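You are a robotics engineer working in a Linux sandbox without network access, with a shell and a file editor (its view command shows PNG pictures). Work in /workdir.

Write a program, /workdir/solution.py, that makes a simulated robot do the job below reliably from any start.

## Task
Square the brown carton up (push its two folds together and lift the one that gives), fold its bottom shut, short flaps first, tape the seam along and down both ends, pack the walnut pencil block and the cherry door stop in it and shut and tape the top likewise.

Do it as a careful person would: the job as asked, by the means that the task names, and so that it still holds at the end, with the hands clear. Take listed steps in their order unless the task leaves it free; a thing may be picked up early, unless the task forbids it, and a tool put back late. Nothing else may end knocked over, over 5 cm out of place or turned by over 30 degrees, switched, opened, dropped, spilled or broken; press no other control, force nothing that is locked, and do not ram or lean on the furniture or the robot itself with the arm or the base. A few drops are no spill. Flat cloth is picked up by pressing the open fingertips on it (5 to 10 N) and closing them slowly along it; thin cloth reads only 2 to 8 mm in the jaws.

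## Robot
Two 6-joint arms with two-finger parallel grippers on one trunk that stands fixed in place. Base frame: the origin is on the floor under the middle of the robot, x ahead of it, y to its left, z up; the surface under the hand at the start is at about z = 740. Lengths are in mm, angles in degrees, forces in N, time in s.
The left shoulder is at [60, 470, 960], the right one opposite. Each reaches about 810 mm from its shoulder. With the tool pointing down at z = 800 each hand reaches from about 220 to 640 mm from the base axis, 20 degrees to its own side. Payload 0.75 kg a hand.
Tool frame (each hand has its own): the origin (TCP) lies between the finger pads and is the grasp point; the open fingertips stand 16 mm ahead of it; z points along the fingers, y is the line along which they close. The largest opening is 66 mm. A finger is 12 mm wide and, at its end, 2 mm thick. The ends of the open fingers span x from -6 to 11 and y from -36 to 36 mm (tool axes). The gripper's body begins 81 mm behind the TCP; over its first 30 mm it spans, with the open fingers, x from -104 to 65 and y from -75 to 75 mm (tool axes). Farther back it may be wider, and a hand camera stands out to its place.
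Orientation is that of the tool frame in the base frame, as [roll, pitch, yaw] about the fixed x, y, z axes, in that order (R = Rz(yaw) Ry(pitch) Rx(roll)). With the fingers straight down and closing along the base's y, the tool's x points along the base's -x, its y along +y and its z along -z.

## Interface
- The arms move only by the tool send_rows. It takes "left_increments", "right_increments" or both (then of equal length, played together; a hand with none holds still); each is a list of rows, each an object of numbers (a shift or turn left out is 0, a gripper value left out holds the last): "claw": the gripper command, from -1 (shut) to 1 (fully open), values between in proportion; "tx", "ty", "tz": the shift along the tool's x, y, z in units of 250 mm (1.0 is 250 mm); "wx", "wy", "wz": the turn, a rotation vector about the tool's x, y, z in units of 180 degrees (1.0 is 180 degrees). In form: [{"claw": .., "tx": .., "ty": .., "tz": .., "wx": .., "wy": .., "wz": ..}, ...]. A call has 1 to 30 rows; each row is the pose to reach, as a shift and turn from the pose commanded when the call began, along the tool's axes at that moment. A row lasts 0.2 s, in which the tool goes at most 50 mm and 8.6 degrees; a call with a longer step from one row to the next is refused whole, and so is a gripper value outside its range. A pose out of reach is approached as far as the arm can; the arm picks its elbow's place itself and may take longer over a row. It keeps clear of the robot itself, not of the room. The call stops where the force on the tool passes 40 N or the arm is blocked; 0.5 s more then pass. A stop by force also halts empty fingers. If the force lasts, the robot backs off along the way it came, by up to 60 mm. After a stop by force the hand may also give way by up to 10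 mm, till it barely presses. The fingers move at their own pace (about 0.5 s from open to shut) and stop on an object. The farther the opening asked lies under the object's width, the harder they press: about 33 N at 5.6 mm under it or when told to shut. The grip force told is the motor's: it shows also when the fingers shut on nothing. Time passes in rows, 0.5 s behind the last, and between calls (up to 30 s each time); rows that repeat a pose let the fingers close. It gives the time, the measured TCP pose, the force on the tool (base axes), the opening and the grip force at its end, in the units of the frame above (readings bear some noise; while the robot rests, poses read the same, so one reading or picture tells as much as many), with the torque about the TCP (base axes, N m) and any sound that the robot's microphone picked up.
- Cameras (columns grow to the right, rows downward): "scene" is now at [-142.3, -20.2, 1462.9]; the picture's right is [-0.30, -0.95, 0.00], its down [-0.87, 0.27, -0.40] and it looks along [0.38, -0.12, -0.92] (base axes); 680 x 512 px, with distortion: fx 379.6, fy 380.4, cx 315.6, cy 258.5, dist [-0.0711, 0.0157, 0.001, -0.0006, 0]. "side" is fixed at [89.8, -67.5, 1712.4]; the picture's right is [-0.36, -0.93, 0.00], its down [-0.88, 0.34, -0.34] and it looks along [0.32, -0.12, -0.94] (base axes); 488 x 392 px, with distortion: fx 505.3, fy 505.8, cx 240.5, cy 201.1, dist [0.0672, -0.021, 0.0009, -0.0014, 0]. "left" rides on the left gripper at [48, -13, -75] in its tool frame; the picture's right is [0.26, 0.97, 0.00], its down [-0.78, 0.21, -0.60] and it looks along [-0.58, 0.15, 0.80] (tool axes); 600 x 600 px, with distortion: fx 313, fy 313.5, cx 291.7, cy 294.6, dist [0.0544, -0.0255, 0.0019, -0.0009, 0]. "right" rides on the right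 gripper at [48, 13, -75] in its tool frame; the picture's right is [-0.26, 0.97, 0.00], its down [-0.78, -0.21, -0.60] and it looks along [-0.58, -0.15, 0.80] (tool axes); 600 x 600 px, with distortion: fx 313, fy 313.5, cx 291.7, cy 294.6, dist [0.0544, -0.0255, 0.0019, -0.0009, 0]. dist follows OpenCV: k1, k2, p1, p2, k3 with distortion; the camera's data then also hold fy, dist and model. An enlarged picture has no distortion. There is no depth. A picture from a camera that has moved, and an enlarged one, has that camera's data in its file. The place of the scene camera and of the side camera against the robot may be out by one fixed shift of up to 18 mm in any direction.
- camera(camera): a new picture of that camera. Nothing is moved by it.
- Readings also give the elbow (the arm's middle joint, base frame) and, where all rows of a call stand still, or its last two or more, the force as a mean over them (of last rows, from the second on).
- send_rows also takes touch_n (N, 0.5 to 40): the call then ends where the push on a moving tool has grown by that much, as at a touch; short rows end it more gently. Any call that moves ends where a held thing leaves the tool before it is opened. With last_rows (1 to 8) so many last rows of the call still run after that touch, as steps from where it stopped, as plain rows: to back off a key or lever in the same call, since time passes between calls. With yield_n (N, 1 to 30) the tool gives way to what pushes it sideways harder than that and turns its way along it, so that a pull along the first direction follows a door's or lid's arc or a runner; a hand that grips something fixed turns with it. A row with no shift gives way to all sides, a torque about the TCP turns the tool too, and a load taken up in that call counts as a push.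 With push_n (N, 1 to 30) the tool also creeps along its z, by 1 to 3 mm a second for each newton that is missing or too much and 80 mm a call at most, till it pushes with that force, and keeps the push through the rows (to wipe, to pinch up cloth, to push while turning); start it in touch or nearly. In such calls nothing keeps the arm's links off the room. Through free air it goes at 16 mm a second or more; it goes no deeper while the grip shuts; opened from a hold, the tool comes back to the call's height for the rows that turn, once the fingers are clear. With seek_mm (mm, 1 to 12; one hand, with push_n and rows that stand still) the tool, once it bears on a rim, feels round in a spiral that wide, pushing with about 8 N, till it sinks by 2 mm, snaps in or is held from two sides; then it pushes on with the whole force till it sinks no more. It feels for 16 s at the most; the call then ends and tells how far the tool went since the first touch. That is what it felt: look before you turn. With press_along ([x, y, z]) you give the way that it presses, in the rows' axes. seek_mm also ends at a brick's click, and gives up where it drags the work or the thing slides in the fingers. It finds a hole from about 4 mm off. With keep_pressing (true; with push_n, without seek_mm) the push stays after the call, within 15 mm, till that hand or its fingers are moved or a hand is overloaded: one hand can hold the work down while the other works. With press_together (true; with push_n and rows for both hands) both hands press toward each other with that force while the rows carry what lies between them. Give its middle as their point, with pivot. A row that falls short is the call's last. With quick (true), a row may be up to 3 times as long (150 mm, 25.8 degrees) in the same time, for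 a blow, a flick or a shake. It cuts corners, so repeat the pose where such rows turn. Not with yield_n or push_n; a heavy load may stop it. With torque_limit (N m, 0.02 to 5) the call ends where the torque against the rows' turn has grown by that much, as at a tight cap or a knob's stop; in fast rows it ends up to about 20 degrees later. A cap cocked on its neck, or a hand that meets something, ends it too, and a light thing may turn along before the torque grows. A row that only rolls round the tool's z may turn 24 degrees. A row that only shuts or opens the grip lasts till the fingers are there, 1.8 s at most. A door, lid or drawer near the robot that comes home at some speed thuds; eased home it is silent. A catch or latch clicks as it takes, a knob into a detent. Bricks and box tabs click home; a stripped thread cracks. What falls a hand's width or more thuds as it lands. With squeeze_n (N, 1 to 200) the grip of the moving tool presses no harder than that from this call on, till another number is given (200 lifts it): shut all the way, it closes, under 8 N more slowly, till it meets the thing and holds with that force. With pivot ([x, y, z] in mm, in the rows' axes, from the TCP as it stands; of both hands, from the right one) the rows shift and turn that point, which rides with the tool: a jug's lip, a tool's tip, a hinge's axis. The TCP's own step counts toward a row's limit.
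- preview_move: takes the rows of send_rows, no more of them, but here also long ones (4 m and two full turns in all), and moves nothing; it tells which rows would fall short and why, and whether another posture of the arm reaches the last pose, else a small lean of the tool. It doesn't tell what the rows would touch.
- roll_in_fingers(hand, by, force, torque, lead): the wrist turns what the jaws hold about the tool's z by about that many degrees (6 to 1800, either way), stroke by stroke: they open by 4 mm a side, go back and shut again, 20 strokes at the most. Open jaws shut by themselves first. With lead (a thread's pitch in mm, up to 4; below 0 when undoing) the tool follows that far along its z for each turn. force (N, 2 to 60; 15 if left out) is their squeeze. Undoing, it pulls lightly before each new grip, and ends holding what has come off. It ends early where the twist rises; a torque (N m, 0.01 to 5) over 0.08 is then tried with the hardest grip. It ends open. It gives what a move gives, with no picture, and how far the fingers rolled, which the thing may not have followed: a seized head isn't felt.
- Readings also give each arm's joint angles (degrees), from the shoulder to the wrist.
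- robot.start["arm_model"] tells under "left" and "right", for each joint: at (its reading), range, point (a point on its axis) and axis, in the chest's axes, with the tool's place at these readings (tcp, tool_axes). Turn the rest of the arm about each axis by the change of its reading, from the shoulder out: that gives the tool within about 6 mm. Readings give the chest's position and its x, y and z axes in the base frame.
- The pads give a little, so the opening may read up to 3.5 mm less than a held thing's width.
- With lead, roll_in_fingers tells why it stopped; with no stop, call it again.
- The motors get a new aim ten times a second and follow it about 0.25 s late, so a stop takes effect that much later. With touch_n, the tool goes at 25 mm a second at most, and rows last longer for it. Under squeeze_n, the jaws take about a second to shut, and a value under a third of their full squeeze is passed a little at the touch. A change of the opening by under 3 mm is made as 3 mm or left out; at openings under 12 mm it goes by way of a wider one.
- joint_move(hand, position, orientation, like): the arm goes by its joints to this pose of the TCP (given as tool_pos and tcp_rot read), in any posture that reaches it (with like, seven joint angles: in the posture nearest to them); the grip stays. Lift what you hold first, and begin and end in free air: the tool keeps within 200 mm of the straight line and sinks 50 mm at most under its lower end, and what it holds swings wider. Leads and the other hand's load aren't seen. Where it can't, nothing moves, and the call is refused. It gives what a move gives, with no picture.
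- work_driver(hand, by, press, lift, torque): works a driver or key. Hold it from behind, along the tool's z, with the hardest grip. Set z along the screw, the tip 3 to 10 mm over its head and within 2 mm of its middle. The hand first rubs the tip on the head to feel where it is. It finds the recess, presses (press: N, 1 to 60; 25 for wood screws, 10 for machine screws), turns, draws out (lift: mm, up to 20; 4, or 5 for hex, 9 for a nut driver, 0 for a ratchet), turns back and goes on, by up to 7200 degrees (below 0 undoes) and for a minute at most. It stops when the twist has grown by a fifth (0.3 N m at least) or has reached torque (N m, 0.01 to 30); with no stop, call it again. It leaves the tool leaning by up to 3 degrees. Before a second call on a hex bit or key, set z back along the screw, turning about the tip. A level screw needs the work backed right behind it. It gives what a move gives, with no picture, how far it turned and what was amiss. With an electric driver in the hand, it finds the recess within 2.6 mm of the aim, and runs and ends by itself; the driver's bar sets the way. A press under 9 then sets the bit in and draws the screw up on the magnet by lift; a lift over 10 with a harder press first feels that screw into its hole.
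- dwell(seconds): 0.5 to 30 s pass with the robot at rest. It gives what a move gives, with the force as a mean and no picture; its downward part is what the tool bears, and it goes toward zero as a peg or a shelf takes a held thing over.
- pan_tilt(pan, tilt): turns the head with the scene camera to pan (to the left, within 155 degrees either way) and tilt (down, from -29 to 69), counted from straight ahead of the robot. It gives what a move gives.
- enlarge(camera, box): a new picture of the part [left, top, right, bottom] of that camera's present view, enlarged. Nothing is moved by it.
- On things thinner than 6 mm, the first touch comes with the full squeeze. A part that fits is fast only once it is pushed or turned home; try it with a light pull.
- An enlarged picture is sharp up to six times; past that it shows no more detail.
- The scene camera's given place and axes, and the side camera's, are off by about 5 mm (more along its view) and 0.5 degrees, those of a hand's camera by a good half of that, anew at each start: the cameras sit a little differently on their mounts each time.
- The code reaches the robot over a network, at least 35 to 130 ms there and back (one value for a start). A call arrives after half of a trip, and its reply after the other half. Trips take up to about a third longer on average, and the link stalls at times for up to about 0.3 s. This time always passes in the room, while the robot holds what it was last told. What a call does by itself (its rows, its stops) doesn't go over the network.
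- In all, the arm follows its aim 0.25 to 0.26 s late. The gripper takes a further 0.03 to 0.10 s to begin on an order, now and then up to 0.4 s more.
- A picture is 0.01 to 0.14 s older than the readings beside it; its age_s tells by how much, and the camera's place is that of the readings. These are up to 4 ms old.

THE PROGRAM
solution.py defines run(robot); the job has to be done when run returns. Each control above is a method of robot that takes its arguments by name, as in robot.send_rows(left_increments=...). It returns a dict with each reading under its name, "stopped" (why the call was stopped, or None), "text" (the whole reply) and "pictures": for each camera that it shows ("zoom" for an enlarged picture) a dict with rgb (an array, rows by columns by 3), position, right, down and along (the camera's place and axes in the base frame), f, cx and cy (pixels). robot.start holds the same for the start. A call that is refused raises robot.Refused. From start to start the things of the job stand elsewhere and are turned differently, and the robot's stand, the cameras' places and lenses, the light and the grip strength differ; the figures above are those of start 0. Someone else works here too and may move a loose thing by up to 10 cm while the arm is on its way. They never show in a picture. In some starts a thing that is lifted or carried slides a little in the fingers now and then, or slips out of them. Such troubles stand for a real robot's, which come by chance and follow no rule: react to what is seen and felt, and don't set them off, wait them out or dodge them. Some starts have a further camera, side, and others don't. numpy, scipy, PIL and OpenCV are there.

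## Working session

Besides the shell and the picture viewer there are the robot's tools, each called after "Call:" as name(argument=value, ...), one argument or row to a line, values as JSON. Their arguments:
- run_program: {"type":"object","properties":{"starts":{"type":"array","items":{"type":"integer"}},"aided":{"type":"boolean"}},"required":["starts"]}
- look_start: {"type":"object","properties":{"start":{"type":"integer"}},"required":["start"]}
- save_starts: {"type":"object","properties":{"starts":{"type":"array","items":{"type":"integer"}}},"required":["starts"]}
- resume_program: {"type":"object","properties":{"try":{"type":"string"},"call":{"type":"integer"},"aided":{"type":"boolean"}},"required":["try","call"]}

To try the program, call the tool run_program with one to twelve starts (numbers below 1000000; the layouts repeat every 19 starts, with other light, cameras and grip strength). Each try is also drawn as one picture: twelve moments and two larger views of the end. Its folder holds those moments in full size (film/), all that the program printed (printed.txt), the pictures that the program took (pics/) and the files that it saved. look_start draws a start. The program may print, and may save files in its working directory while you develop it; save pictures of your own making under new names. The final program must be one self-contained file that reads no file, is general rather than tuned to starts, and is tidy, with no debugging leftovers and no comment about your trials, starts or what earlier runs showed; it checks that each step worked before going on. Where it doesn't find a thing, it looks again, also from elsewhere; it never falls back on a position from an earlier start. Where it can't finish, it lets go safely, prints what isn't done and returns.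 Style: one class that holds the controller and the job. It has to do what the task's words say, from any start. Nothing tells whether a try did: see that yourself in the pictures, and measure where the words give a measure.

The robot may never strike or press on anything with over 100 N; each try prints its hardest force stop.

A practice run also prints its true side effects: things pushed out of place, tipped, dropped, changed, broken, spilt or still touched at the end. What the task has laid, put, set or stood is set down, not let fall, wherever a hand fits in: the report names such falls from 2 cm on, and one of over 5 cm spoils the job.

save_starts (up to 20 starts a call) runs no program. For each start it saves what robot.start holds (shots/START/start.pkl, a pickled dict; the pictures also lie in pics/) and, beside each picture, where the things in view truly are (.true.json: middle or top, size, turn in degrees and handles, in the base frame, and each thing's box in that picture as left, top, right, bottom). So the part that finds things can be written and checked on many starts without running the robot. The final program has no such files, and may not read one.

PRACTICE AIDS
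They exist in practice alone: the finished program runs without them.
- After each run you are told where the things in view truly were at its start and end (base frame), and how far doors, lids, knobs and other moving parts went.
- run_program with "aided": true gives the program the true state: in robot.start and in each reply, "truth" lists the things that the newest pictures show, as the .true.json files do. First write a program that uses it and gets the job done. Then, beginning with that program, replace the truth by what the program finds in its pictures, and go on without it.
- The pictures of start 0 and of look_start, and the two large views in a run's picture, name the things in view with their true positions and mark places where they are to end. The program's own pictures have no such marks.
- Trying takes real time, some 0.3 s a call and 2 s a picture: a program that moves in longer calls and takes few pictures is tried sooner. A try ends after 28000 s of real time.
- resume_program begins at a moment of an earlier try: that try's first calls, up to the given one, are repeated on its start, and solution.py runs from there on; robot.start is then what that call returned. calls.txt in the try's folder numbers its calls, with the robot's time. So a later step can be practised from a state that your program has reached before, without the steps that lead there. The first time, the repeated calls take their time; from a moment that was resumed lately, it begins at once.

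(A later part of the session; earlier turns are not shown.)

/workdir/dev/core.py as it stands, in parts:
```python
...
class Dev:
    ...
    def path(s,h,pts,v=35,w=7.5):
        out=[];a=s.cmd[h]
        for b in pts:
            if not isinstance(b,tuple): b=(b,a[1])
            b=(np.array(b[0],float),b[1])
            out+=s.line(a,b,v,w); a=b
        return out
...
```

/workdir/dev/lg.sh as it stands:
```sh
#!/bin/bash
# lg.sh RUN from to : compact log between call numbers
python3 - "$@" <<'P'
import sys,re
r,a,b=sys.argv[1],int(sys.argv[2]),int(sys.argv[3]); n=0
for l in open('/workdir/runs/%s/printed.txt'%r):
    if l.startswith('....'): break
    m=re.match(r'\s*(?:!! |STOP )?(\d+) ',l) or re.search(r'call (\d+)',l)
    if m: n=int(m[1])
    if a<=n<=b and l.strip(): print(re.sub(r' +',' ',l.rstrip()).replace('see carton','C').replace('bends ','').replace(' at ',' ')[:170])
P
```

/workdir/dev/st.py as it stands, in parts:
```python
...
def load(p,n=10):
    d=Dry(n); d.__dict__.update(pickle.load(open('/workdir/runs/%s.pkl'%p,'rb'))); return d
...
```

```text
start 148: the program ran to its end; ended at 808 s after 324 calls; force stops 0; side effects: none; picture: runs/101_start148/film.png
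truly, at the start (base frame, mm): brown carton middle [445.0, -130.0, 742.0], turned -90.0 degrees; walnut pencil block middle [553.0, 168.0, 759.0], turned -99.0 degrees; brown carton inside top [400.0, -130.0, 818.0], turned -90.0 degrees; cherry door stop middle [381.0, 168.0, 757.0], turned 78.0 degrees; brown carton left bottom flap middle [360.0, -100.0, 748.0], turned to 0.0 degrees (shut 90.0, open 0.0); brown carton front bottom flap middle [356.0, -130.0, 742.0], turned to 0.0 degrees (shut 90.0, open 0.0); brown carton back bottom flap middle [356.0, -280.0, 751.0], turned to 0.0 degrees (shut 90.0, open 0.0); brown carton left wall middle [445.0, -100.0, 748.0], turned to 2.0 degrees (shut 90.0, open 0.0); brown carton back wall middle [445.0, -280.0, 751.0], turned to 178.0 degrees (shut 90.0, open 0.0); brown carton left top flap middle [530.0, -100.0, 748.0], turned to 0.0 degrees (shut 90.0, open 0.0); brown carton front top flap middle [534.0, -130.0, 742.0], turned to 0.0 degrees (shut 90.0, open 0.0); brown carton back top flap middle [534.0, -280.0, 751.0], turned to 0.0 degrees (shut 90.0, open 0.0); red tape gun middle [465.0, -480.0, 769.0], turned 0.0 degrees
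truly, at the end (base frame, mm): brown carton middle [414.0, 32.0, 762.0], turned -92.0 degrees; walnut pencil block middle [553.0, 168.0, 759.0], turned -99.0 degrees; brown carton inside top [368.0, 18.0, 837.0], turned -92.0 degrees; cherry door stop middle [381.0, 168.0, 757.0], turned 78.0 degrees; red tape gun middle [465.0, -480.0, 769.0], turned 0.0 degrees; brown carton left bottom flap middle [330.0, 67.0, 811.0], turned to 0.0 degrees (shut 90.0, open 0.0); brown carton left wall middle [415.0, 64.0, 811.0], turned to 30.7 degrees (shut 90.0, open 0.0); brown carton left top flap middle [499.0, 61.0, 811.0], turned to 0.1 degrees (shut 90.0, open 0.0); brown carton front bottom flap middle [325.0, 34.0, 762.0], turned to 0.3 degrees (shut 90.0, open 0.0); blue buffing cloth middle [651.0, 405.0, 758.0], its own corners [[542.0, 376.0, 741.0], [650.0, 402.0, 741.0], [771.0, 472.0, 741.0], [674.0, 341.0, 741.0]], 26% lying open; brown carton front top flap middle [502.0, 28.0, 762.0], turned to 0.9 degrees (shut 90.0, open 0.0)
truly, parts that move: brown carton left bottom flap turns from 90 (shut) to 0 (open) degrees: 0 at the start, 0 to 0 on the way, 0 at the end; brown carton front bottom flap turns from 90 (shut) to 0 (open) degrees: 0 at the start, 0 to 0.3 on the way, 0.3 at the end; brown carton back bottom flap turns from 90 (shut) to 0 (open) degrees: 0 at the start, 0 to 0 on the way, 0 at the end; brown carton left wall turns from 90 (shut) to 0 (open) degrees: 2 at the start, 2 to 85.7 on the way, 30.7 at the end; brown carton back wall turns from 90 (shut) to 0 (open) degrees: 178 at the start, 94.3 to 178 on the way, 149.3 at the end; brown carton left top flap turns from 90 (shut) to 0 (open) degrees: 0 at the start, 0 to 0.1 on the way, 0.1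 at the end; brown carton front top flap turns from 90 (shut) to 0 (open) degrees: 0 at the start, 0 to 0.9 on the way, 0.9 at the end; brown carton back top flap turns from 90 (shut) to 0 (open) degrees: 0 at the start, 0 to 0.1 on the way, 0.1 at the end
search carton 0.59 at [413,-44,780] yaw -97 bends [29,-1,-3,-1,-2,0,0,1,0] true [31,0,?,0,?,1,?,0,?] err [12,-3,-28]
  312 see carton 0.41 FAIL at [413,-41,779] yaw -97 bends [28,-1,-3,-1,-2,0,0,1,0] true [31,0,?,0,?,1,?,0,?] err [12,0,-30]
  315 see carton 0.40 FAIL at [413,-44,779] yaw -97 bends [28,-1,-3,-1,-2,0,0,1,0] true [?,?,?,0,?,?,?,?,?] err 
  316 search carton 0.59 at [412,-43,782] yaw -97 bends [29,-1,-3,-1,-2,0,0,1,0] true [?,?,?,0,?,?,?,?,?] err 
  317 see carton 0.41 FAIL at [411,-43,780] yaw -97 bends [29,-1,-3,-1,-2,0,0,1,0] true [?,?,?,0,?,?,?,?,?] err 
!! 320 4_0 the carton is not to be seen pop_open:1209 find:1049 [?,?,?,?,?,?,?,?,?]



....................................................................................................................................................................................................................................................................................................................................................................................................................................................................................................................................................................................................................................................................................................................................................................................................................................................................................................................................................................................................................................................................................................................................................................................................................................................................................................................................................
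!! 220 4_1 the carton is not to be seen square:1301 find:1049 [?,?,?,?,?,?,?,?,?]
!! 240 4_0 the carton is not to be seen pop_open:1209 find:1049 [?,?,?,?,?,?,?,?,?]
!! 260 4_0 the carton is not to be seen pop_open:1209 find:1049 [?,?,?,?,?,?,?,?,?]
!! 280 4_0 the carton is not to be seen pop_open:1209 find:1049 [?,?,?,?,?,?,?,?,?]
!! 300 4_0 the carton is not to be seen pop_open:1209 find:1049 [?,?,?,?,?,?,?,?,?]
!! 320 4_0 the carton is not to be seen pop_open:1209 find:1049 [?,?,?,?,?,?,?,?,?]
== end at (4, 0) call 324 t 808

start 151: the program ran to its end; ended at 969 s after 479 calls; force stops 0; side effects: none; picture: runs/101_start151/film.png
truly, at the start (base frame, mm): brown carton middle [405.0, -165.0, 742.0], turned -94.0 degrees; walnut pencil block middle [480.0, 151.0, 759.0], turned -35.0 degrees; brown carton inside top [360.0, -162.0, 818.0], turned -94.0 degrees; cherry door stop middle [310.0, 54.0, 757.0], turned 175.0 degrees; brown carton left bottom flap middle [322.0, -129.0, 748.0], turned to 0.0 degrees (shut 90.0, open 0.0); brown carton front bottom flap middle [316.0, -159.0, 742.0], turned to 0.0 degrees (shut 90.0, open 0.0); brown carton left wall middle [407.0, -135.0, 748.0], turned to 2.0 degrees (shut 90.0, open 0.0); brown carton back bottom flap middle [306.0, -308.0, 751.0], turned to 0.0 degrees (shut 90.0, open 0.0); brown carton back wall middle [395.0, -314.0, 751.0], turned to 178.0 degrees (shut 90.0, open 0.0); brown carton left top flap middle [492.0, -140.0, 748.0], turned to 0.0 degrees (shut 90.0, open 0.0); brown carton front top flap middle [494.0, -171.0, 742.0], turned to 0.0 degrees (shut 90.0, open 0.0); brown carton back top flap middle [484.0, -320.0, 751.0], turned to 0.0 degrees (shut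 90.0, open 0.0)
truly, at the end (base frame, mm): brown carton middle [321.0, -125.0, 866.0], turned -97.0 degrees; walnut pencil block middle [480.0, 151.0, 759.0], turned -35.0 degrees; brown carton inside top [397.0, -134.0, 911.0], turned -97.0 degrees; cherry door stop middle [310.0, 54.0, 757.0], turned 175.0 degrees; blue buffing cloth middle [601.0, 305.0, 758.0], its own corners [[492.0, 276.0, 741.0], [600.0, 302.0, 741.0], [721.0, 372.0, 741.0], [624.0, 241.0, 741.0]], 26% lying open; brown carton right wall middle [384.0, -242.0, 866.0], turned to 88.6 degrees (shut 90.0, open 0.0); red tape gun middle [304.0, -261.0, 786.0], turned -8.0 degrees; brown carton left wall middle [410.0, -30.0, 866.0], turned to 88.6 degrees (shut 90.0, open 0.0); brown carton right bottom flap middle [389.0, -204.0, 913.0], turned to 90.0 degrees (shut 90.0, open 0.0); brown carton left bottom flap middle [405.0, -68.0, 913.0], turned to 90.0 degrees (shut 90.0, open 0.0); brown carton right top flap middle [384.0, -241.0, 782.0], turned to 0.7 degrees (shut 90.0, open 0.0); brown carton left top flap middle [410.0, -30.0, 782.0], turned to 0.0 degrees (shut 90.0, open 0.0)
truly, parts that move: brown carton left bottom flap turns from 90 (shut) to 0 (open) degrees: 0 at the start, 0 to 137.8 on the way, 90 at the end; brown carton front bottom flap turns from 90 (shut) to 0 (open) degrees: 0 at the start, -1.5 to 90.3 on the way, 90.3 at the end; brown carton left wall turns from 90 (shut) to 0 (open) degrees: 2 at the start, 2 to 135 on the way, 88.6 at the end; brown carton back bottom flap turns from 90 (shut) to 0 (open) degrees: 0 at the start, -13.7 to 90.4 on the way, 90.3 at the end; brown carton back wall turns from 90 (shut) to 0 (open) degrees: 178 at the start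, 45 to 178 on the way, 91.4 at the end; brown carton left top flap turns from 90 (shut) to 0 (open) degrees: 0 at the start, 0 to 0.1 on the way, 0 at the end; brown carton front top flap turns from 90 (shut) to 0 (open) degrees: 0 at the start, -0.7 to 3 on the way, 0.2 at the end; brown carton back top flap turns from 90 (shut) to 0 (open) degrees: 0 at the start, -0.5 to 8.2 on the way, 1.6 at the end
90,0,1,0,-2] true [89,?,?,90,90,?,?,0,1] err [-6,1,1] [-7,1,1]
  465 see carton 0.65 at [391,-135,867] yaw -97 bends [89,90,90,90,90,0,1,0,-2] true [89,?,?,90,90,?,?,0,1] err [-6,1,1] [-7,1,1]
  466 tape scene True [49,57,51,55,-1,0,-1,1]
  467 see carton 0.65 at [390,-136,867] yaw -97 bends [88,90,90,90,90,0,1,0,-2] true [89,?,?,90,90,?,?,0,1] err [-6,0,1] [-7,0,1]
== 7_3 take_gun call 472 t 955 cpu 96
  473 see tape gun 0.55 at [309,-264,785] yaw -5 err [5,-3,-1] 2 tilt 89/90
!! 474 7_3 the tape gun is out of reach take_gun:1685 topple:1673 [89,90,90,90,90,0,2,0,1]



....................................................................................................................................................................................................................................................................................................................................................................................................................................................................................................................................................................................................................................................................................................................................................................................................................................................................................................................................................................................................................................................................................................................................................................................................................................................................................................................................................
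!! 295 7_3 the tape gun has slipped out of the hand take_gun:1695 move:2152 move:780 [89,87,86,90,90,3,7,0,0]
!! 360 7_4 the tape gun has slipped out of the hand tape_half:1812 tear_off:1777 move:2152 [89,90,90,90,90,0,3,0,0]
!! 402 7_3 the tape gun is out of reach take_gun:1685 topple:1673 [89,90,90,90,90,0,2,0,1]
!! 426 7_3 the tape gun is out of reach take_gun:1685 topple:1673 [89,90,90,90,90,0,2,0,1]
!! 450 7_3 the tape gun is out of reach take_gun:1685 topple:1673 [89,90,90,90,90,0,2,0,1]
!! 474 7_3 the tape gun is out of reach take_gun:1685 topple:1673 [89,90,90,90,90,0,2,0,1]
== end at (7, 0) call 479 t 969
```

```bash
cd /workdir; dev/lg.sh 101_start148 140 205 | cut -c1-140 | head -24; echo; dev/lg.sh 101_start130 28 135 | grep -v "search\|leaflet\|gun\|pencil\|door" | cut -c1-110 | head -24; echo; dev/lg.sh 101_start145 432 475 | cut -c1-170|head -14; echo; dev/lg.sh 101_start151 284 362 | grep -v " C " | cut -c1-170 | head -24
```

```text
 140 C 0.81 [401,-186,746] yaw -89 [2,0,0,-1,1,0,1,1,0] true [?,?,0,?,0,?,0,?,?] err [-2,-4,0] [-2,-4,0]
 cal [-0.3 0.1 -0.2 1.4 2.3 0.9 5. 1. -1. -0.2 1.2 -0.1 0.1 -0.2 -0. ] [ 1. 0. 0.1 -2.6 0.2 2.1 -1. -1.9 1.2 4.2 0.9 -4.1 -0.2 0.1 0. ] [-11
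 [400,-186,746] yaw -89 [2,0,0,-1,1,0,0,0,0] true [?,?,0,?,0,?,0,?,?] err [-3,-4,-1] [-2,-3,0]
== 4_0 pop_open call 140 t 338 cpu 28
 141 C 0.80 [400,-186,746] yaw -89 [2,0,0,-1,1,0,0,1,0] true [?,?,0,?,0,?,?,?,?] err [-3,-4,0] [-2,-3,0]
 147 C 0.80 [400,-186,746] yaw -89 [2,0,0,-1,1,0,1,1,0] true [2,0,0,0,0,0,0,0,?] err [-3,-4,0] [-2,-3,0]
 160 C 0.48 FAIL [396,-186,762] yaw -90 [14,0,0,-1,1,0,0,1,0] true [2,0,0,0,0,0,0,0,?] err [-12,-2,6] [-12,-3,-7]
 172 C 0.83 [406,-188,761] yaw -90 [13,0,0,-1,1,0,1,1,0] true [13,0,0,0,0,0,0,0,?] err [-2,-3,-1] [-3,-3,0]
== 4_1 square call 179 t 401 cpu 29
 180 C 0.84 [403,-187,761] yaw -89 [13,0,0,-1,0,0,1,1,0] true [13,0,0,0,0,0,0,0,?] err [-4,-3,0] [-3,-3,0]
 185 C 0.83 [403,-187,761] yaw -89 [13,0,0,-1,0,0,1,1,0] true [13,0,0,0,0,0,0,0,?] err [-3,-3,0] [-3,-2,0]
STOP 192 stopped in row 7 (right hand): the held thing left the tool; the commanded pose is now the measured one
STOP 196 stopped in row 4 (right hand): the held thing left the tool; the commanded pose is now the measured one
 204 C 0.18 FAIL [413,-95,818] yaw -90 [100,0,0,0,0,0,1,1,0] true [31,0,0,0,1,1,0,0,?] err [0,-53,7] [3,-59,51]
 205 search carton 0.57 [437,-41,765] yaw -92 [13,0,0,-1,0,0,1,1,0] true [31,0,0,0,1,1,0,0,?] err [26,0,-44] [25,-3,-4]

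 30 C 0.73 [524,-435,746] yaw -91 [2,0,0,0,1,0,0,1,0] true [2,0,0,0,0,0,0,0,?] err [6,-23,-1] [5,-23,0]
 cal [0. 0. 0. 0. 0. 0. 0. 0. 0. 0. 0. 0. 0. 0. 0.] [-0.7 0.8 -0.2 1.7 -1. 3.6 1.7 -5.1 1.3 0.7 -0.9 -2. 0. 0.
 [521,-419,746] yaw -91 [2,0,0,0,0,0,0,0,0] true [2,0,0,0,0,0,0,0,?] err [2,-7,-1] [2,-7,0]
== 2_0 bring_near call 30 t 57 cpu 8
 32 C 0.73 [520,-419,746] yaw -91 [2,0,0,0,1,0,0,0,0] true [2,0,0,0,0,?,0,?,?] err [2,-7,0] [2,-7,0]
 36 C 0.73 [520,-419,746] yaw -91 [2,0,0,0,1,0,0,0,0] true [2,0,0,0,0,?,0,?,?] err [2,-7,0] [2,-7,0]
 38 C 0.73 [520,-419,747] yaw -91 [2,0,0,0,1,0,0,1,0] true [2,0,0,0,0,0,0,0,?] err [2,-7,0] [2,-7,0]
 48 C 0.17 FAIL [400,-284,746] yaw -89 [2,0,0,0,1,0,0,0,0] true [2,0,0,0,0,0,0,0,?] err [-74,-29,0] [42,14,0]
 50 C 0.84 [423,-278,748] yaw -49 [2,0,0,0,1,0,0,0,0] true [?,0,0,0,?,?,?,?,?] err [-2,-5,1]
 57 C 0.80 [424,-278,747] yaw -49 [2,0,1,0,1,0,0,0,0] true [2,0,0,0,?,0,0,0,?] err [-1,-5,1] [-2,-5,1]
 69 C 0.14 FAIL [413,-287,747] yaw -89 [2,0,0,0,1,0,0,0,0] true [2,0,0,0,?,0,0,0,?] err [-19,-12,1] [68,12,1]
 71 C 0.82 [395,-290,747] yaw -60 [2,0,1,0,1,0,-1,0,0] true [?,0,0,?,?,?,0,?,?] err [-1,-5,1]
 77 C 0.80 [394,-290,747] yaw -59 [2,0,1,0,1,0,-1,0,0] true [2,0,0,0,?,0,0,0,?] err [-1,-5,1] [-3,-5,1]
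 89 C 0.12 FAIL [413,-286,747] yaw -89 [2,0,1,0,1,0,-1,0,0] true [2,0,0,0,?,0,0,0,?] err [-17,-10,0] [69,13,1]
 91 C 0.82 [393,-291,747] yaw -60 [2,0,1,0,1,0,-1,0,0] true [?,0,0,?,?,?,0,?,?] err [-1,-5,1]
 98 C 0.82 [393,-291,747] yaw -60 [2,0,1,0,1,0,-1,0,0] true [2,0,0,0,?,0,0,0,?] err [-1,-5,1] [-2,-6,1]
 110 C 0.12 FAIL [413,-284,747] yaw -89 [2,0,1,0,1,0,-1,0,0] true [2,0,0,0,?,0,0,0,?] err [-14,-5,1] [69,15,1]
 112 C 0.82 [391,-292,747] yaw -61 [2,0,1,0,1,1,-1,0,0] true [?,0,0,?,?,?,0,?,?] err [-2,-5,1]
 119 C 0.80 [390,-292,747] yaw -61 [2,0,1,0,1,1,-1,0,0] true [2,0,0,0,?,0,0,0,?] err [-2,-5,1] [-3,-6,1]
!! 131 2_0 the carton does not slide into place bring_near:1205 [2,0,0,0,?,0,0,0,?]
== 2_0 bring_near call 133 t 310 cpu 47
 135 C 0.11 FAIL [416,-280,747] yaw -90 [2,0,1,0,1,1,-1,0,0] true [?,0,0,?,?,?,0,?,?] err [-10,-1,0]

== 9_2 take_gun call 433 t 986 cpu 69
 434 see tape gun 0.62 [487,-534,768] yaw 25 err [0,1,-1] 0 tilt 0/0
 439 see tape gun 0.60 [487,-534,768] yaw 25 err [0,1,-1] 0 tilt 0/0
 444 held 0.71 [624,-472,927] yaw 27 err [-1,0,0] 3 tilt 79/79 in tool [-4,17,99] [1,-91,1] pivot 88 across -3 dip 79 roller [666,-507,788]
== 9_3 tape_half call 444 t 1007 cpu 71
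 445 C 0.79 [381,-147,867] yaw 92 [90,90,90,90,90,1,0,0,-1] true [89,90,90,90,90,1,1,0,0] err [0,2,1] [3,2,1]
 451 held 0.70 [382,-137,1118] yaw 91 err [1,3,0] 2 tilt 89/88 in tool [-4,18,100] [0,-92,2] pivot 88 across -4 dip 68 roller [384,-132,968]
 456 heard: rip
 457 heard: rip, rip, rip
 458 heard: rip
 460 heard: snap, thud
STOP 460 stopped in row 11 (right hand): the held thing left the tool; the commanded pose is now the measured one
!! 461 9_3 the tape gun has slipped out of the hand tape_half:1805 move:2152 move:780 [89,90,90,90,90,0,1,0,0]
== 9_0 face_untaped_end call 466 t 1053 cpu 75

== 7_3 take_gun call 287 t 635 cpu 51
 288 see tape gun 0.68 [409,-584,768] yaw 0 err [-6,-4,-1] 0 tilt 0/0
 291 see tape gun 0.65 [409,-584,768] yaw 0 err [-6,-4,-1] 0 tilt 0/0
STOP 294 stopped in row 13 (right hand): the held thing left the tool; the commanded pose is now the measured one
!! 295 7_3 the tape gun has slipped out of the hand take_gun:1695 move:2152 move:780 [89,87,86,90,90,3,7,0,0]
== 7_0 fold_near_flap call 301 t 667 cpu 52
== 7_1 fold_far_flap call 302 t 667 cpu 54
== 7_2 shut_long_flaps call 303 t 667 cpu 56
== 7_3 take_gun call 321 t 706 cpu 60
 322 see tape gun 0.30 FAIL [381,-598,768] yaw 1
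 323 search tape gun 0.78 [414,-599,767] yaw 1
 324 see tape gun 0.68 [412,-599,768] yaw 1
 326 see tape gun 0.65 [412,-599,768] yaw 1 err [-5,-3,-1] 0 tilt 0/0
 332 held 0.68 [567,-597,923] yaw 0 err [-3,3,2] -1 tilt 78/78 in tool [-7,18,100] [1,-92,1] pivot 87 across -5 dip 78 roller [594,-647,785]
== 7_4 tape_half call 332 t 729 cpu 63
 340 held 0.73 [394,-145,1117] yaw 83 err [-5,1,2] 3 tilt 90/89 in tool [-7,19,100] [1,-92,1] pivot 87 across -5 dip 69 roller [394,-142,968]
 343 heard: rip
 344 heard: rip, rip, rip
 351 held 0.62 [366,-409,980] yaw 80 err [-5,0,3] 0 tilt 89/87 in tool [-5,15,102] [2,-93,0] pivot 87 across -2 dip 7 roller [388,-278,911]
 356 heard: rip
 358 heard: snap
STOP 359 stopped in row 13 (right hand): the held thing left the tool; the commanded pose is now the measured one
!! 360 7_4 the tape gun has slipped out of the hand tape_half:1812 tear_off:1777 move:2152 [89,90,90,90,90,0,3,0,0]
```

```bash
cd /workdir; for f in runs/0[89]*/printed.txt runs/101*/printed.txt; do r=$(basename $(dirname $f)); sed '/^\.\.\.\.\./q' $f | grep "^!!.*slipped" | while read l; do n=$(echo $l | cut -d' ' -f2); echo "$r $(echo $l | sed 's/the tape gun has slipped out of the hand//; s/\[.*//' | cut -c4-70) | $(grep "^STOP $((n-1)) " $f | cut -c1-45)"; done; done; echo; for r in runs/097_* runs/101_*; do echo -n "$(basename $r): takes $(grep -c '== .*take_gun' $r/printed.txt) "; python3 - $r <<'P'
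import pickle,sys,glob,os
f=sys.argv[1]+'/s_7_4.pkl'
if os.path.exists(f):
    d=pickle.load(open(f,'rb')); print('grip %.1f N width %.1f'%(d['reading']['right_finger_force'],d['reading']['right_gripper_width']))
else: print()
P
done
```

```text
084_start113 924 15_0  return_gun:1603 put_away:1826 put_gun_back:1594  | STOP 923 stopped in row 6 (right hand): the h
084_start114 350 7_4  tape_half:1650 relax:794 move:1958  | STOP 349 stopped in row 9 (right hand): the h
084_start116 358 7_4  tape_half:1650 relax:794 move:1958  | STOP 357 stopped in row 9 (right hand): the h
084_start117 305 7_3  take_gun:1576 nudge:770 move:1958  | STOP 304 stopped in row 13 (right hand): the 
084_start117 477 9_2  take_gun:1576 nudge:770 move:1958  | STOP 476 stopped in row 7 (right hand): the h
084_start117 578 9_3  tape_half:1646 move:1958 move:767  | STOP 577 stopped in row 13 (right hand): the 
084_start127 358 8_0  return_gun:1603 put_away:1826 put_gun_back:1593  | STOP 357 stopped in row 8 (right hand): the h
084_start127 525 10_0  return_gun:1603 put_away:1826 put_gun_back:1593  | STOP 524 stopped in row 15 (right hand): the 
085_start114 342 7_4  tape_half:1646 move:1965 move:767  | STOP 341 stopped in row 13 (right hand): the 
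091_start104 334 7_3  take_gun:1593 nudge:771 move:2012  | STOP 333 stopped in row 21 (right hand): the 
091_start114 319 7_3  take_gun:1599 move:2012 move:768  | STOP 318 stopped in row 5 (right hand): the h
091_start114 353 7_3  take_gun:1593 nudge:771 move:2012  | STOP 352 stopped in row 13 (right hand): the 
091_start116 380 7_3  take_gun:1593 nudge:771 move:2012  | STOP 379 stopped in row 6 (right hand): the h
091_start117 454 7_3  take_gun:1593 nudge:771 move:2012  | STOP 453 stopped in row 8 (right hand): the h
091_start124 340 7_3  take_gun:1593 nudge:771 move:2012  | STOP 339 stopped in row 20 (right hand): the 
091_start126 462 8_0  return_gun:1620 put_away:1870 put_gun_back:1610  | STOP 461 stopped in row 6 (right hand): the h
091_start126 487 8_0  return_gun:1620 put_away:1870 put_gun_back:1610  | 
091_start126 707 9_2  take_gun:1593 nudge:771 move:2012  | STOP 706 stopped in row 9 (right hand): the h
094_start124 366 7_4  tape_half:1748 tear_off:1711 relax:807  | STOP 365 stopped in row 15 (right hand): the 
097_start131 314 7_3  take_gun:1672 move:2101 move:779  | STOP 313 stopped in row 21 (right hand): the 
097_start131 374 7_4  tape_half:1781 tear_off:1749 move:2101  | STOP 373 stopped in row 16 (right hand): the 
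097_start133 474 10_0  return_gun:1698 put_away:1956 put_gun_back:1689  | STOP 473 stopped in row 11 (right hand): the 
101_start145 461 9_3  tape_half:1805 move:2152 move:780  | STOP 460 stopped in row 11 (right hand): the 
101_start147 833 16_2  take_gun:1695 move:2152 move:780  | STOP 832 stopped in row 27 (right hand): the 
101_start151 295 7_3  take_gun:1695 move:2152 move:780  | STOP 294 stopped in row 13 (right hand): the 
101_start151 360 7_4  tape_half:1812 tear_off:1777 move:2152  | STOP 359 stopped in row 13 (right hand): the 

097_start130: takes 0 
097_start131: takes 6 
097_start133: takes 3 grip 32.0 N width 21.7
097_start134: takes 0 
097_start135: takes 2 grip 21.5 N width 21.8
097_start136: takes 2 grip 31.4 N width 21.7
097_start137: takes 4 grip 30.7 N width 21.6
097_start138: takes 4 grip 31.0 N width 21.6
097_start139: takes 4 grip 33.1 N width 21.8
097_start141: takes 4 grip 29.6 N width 21.6
097_start142: takes 1 grip 21.8 N width 21.8
097_start143: takes 4 grip 19.6 N width 21.7
101_start130: takes 0 
101_start131: takes 4 grip 31.4 N width 21.7
101_start134: takes 4 grip 33.0 N width 21.7
101_start135: takes 4 grip 21.1 N width 21.8
101_start140: takes 4 grip 33.0 N width 21.6
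101_start142: takes 4 grip 21.9 N width 21.8
101_start144: takes 4 grip 26.6 N width 21.7
101_start145: takes 7 grip 21.5 N width 21.8
101_start146: takes 4 grip 22.1 N width 21.8
101_start147: takes 5 grip 21.0 N width 21.8
101_start148: takes 0 
101_start151: takes 6 
```

```bash
cd /workdir; wc -l src/*.py dev/*.py; ls runs | tail -20
```

```text
   221 src/p1.py
   370 src/p2.py
   335 src/p3.py
   179 src/p4.py
   327 src/p5.py
   391 src/p6.py
   167 src/p7.py
    68 src/p9.py
    19 dev/a1.py
     9 dev/a2.py
     7 dev/a3.py
    13 dev/a4.py
    27 dev/a5.py
    29 dev/a6.py
    20 dev/a7.py
     7 dev/b1.py
    14 dev/b2.py
    15 dev/b3.py
    13 dev/b4.py
    11 dev/b5.py
    21 dev/b6.py
     7 dev/b7.py
     6 dev/c1.py
     8 dev/c2.py
   519 dev/core.py
    62 dev/dr.py
    42 dev/dry.py
     9 dev/ds.py
   130 dev/dv.py
    22 dev/e1.py
    17 dev/e10.py
    54 dev/e11.py
    16 dev/e12.py
    17 dev/e13.py
    29 dev/e14.py
     7 dev/e15.py
     6 dev/e16.py
     4 dev/e17.py
    12 dev/e18.py
     6 dev/e19.py
    22 dev/e2.py
    15 dev/e20.py
     6 dev/e21.py
    26 dev/e22.py
    10 dev/e23.py
    24 dev/e24.py
     9 dev/e25.py
    11 dev/e26.py
    13 dev/e27.py
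    11 dev/e28.py
    16 dev/e29.py
    11 dev/e3.py
     8 dev/e30.py
    15 dev/e31.py
    15 dev/e32.py
    14 dev/e33.py
    19 dev/e34.py
    11 dev/e35.py
    18 dev/e36.py
    12 dev/e37.py
    22 dev/e38.py
    10 dev/e39.py
    11 dev/e4.py
    10 dev/e40.py
    25 dev/e41.py
    32 dev/e42.py
    36 dev/e43.py
     9 dev/e5.py
    26 dev/e6.py
    44 dev/e7.py
    25 dev/e8.py
    30 dev/e9.py
    37 dev/ex1.py
    14 dev/f1.py
    10 dev/f2.py
    10 dev/fitk.py
    24 dev/g1.py
     9 dev/g2.py
    36 dev/gt.py
     6 dev/h1.py
    12 dev/h2.py
     5 dev/h3.py
    19 dev/it.py
    14 dev/lay.py
    13 dev/mont.py
    29 dev/nt.py
    47 dev/pt.py
    19 dev/r1.py
    16 dev/r2.py
    15 dev/r3.py
    23 dev/rect.py
    10 dev/st.py
     4 dev/t1.py
    19 dev/te.py
    21 dev/toolview.py
   107 dev/vis.py
    19 dev/vt.py
    17 dev/x1.py
  4357 total
097_start138
097_start139
097_start141
097_start142
097_start143
098_start134
099_start139
100_start136
101_start130
101_start131
101_start134
101_start135
101_start140
101_start142
101_start144
101_start145
101_start146
101_start147
101_start148
101_start151
```

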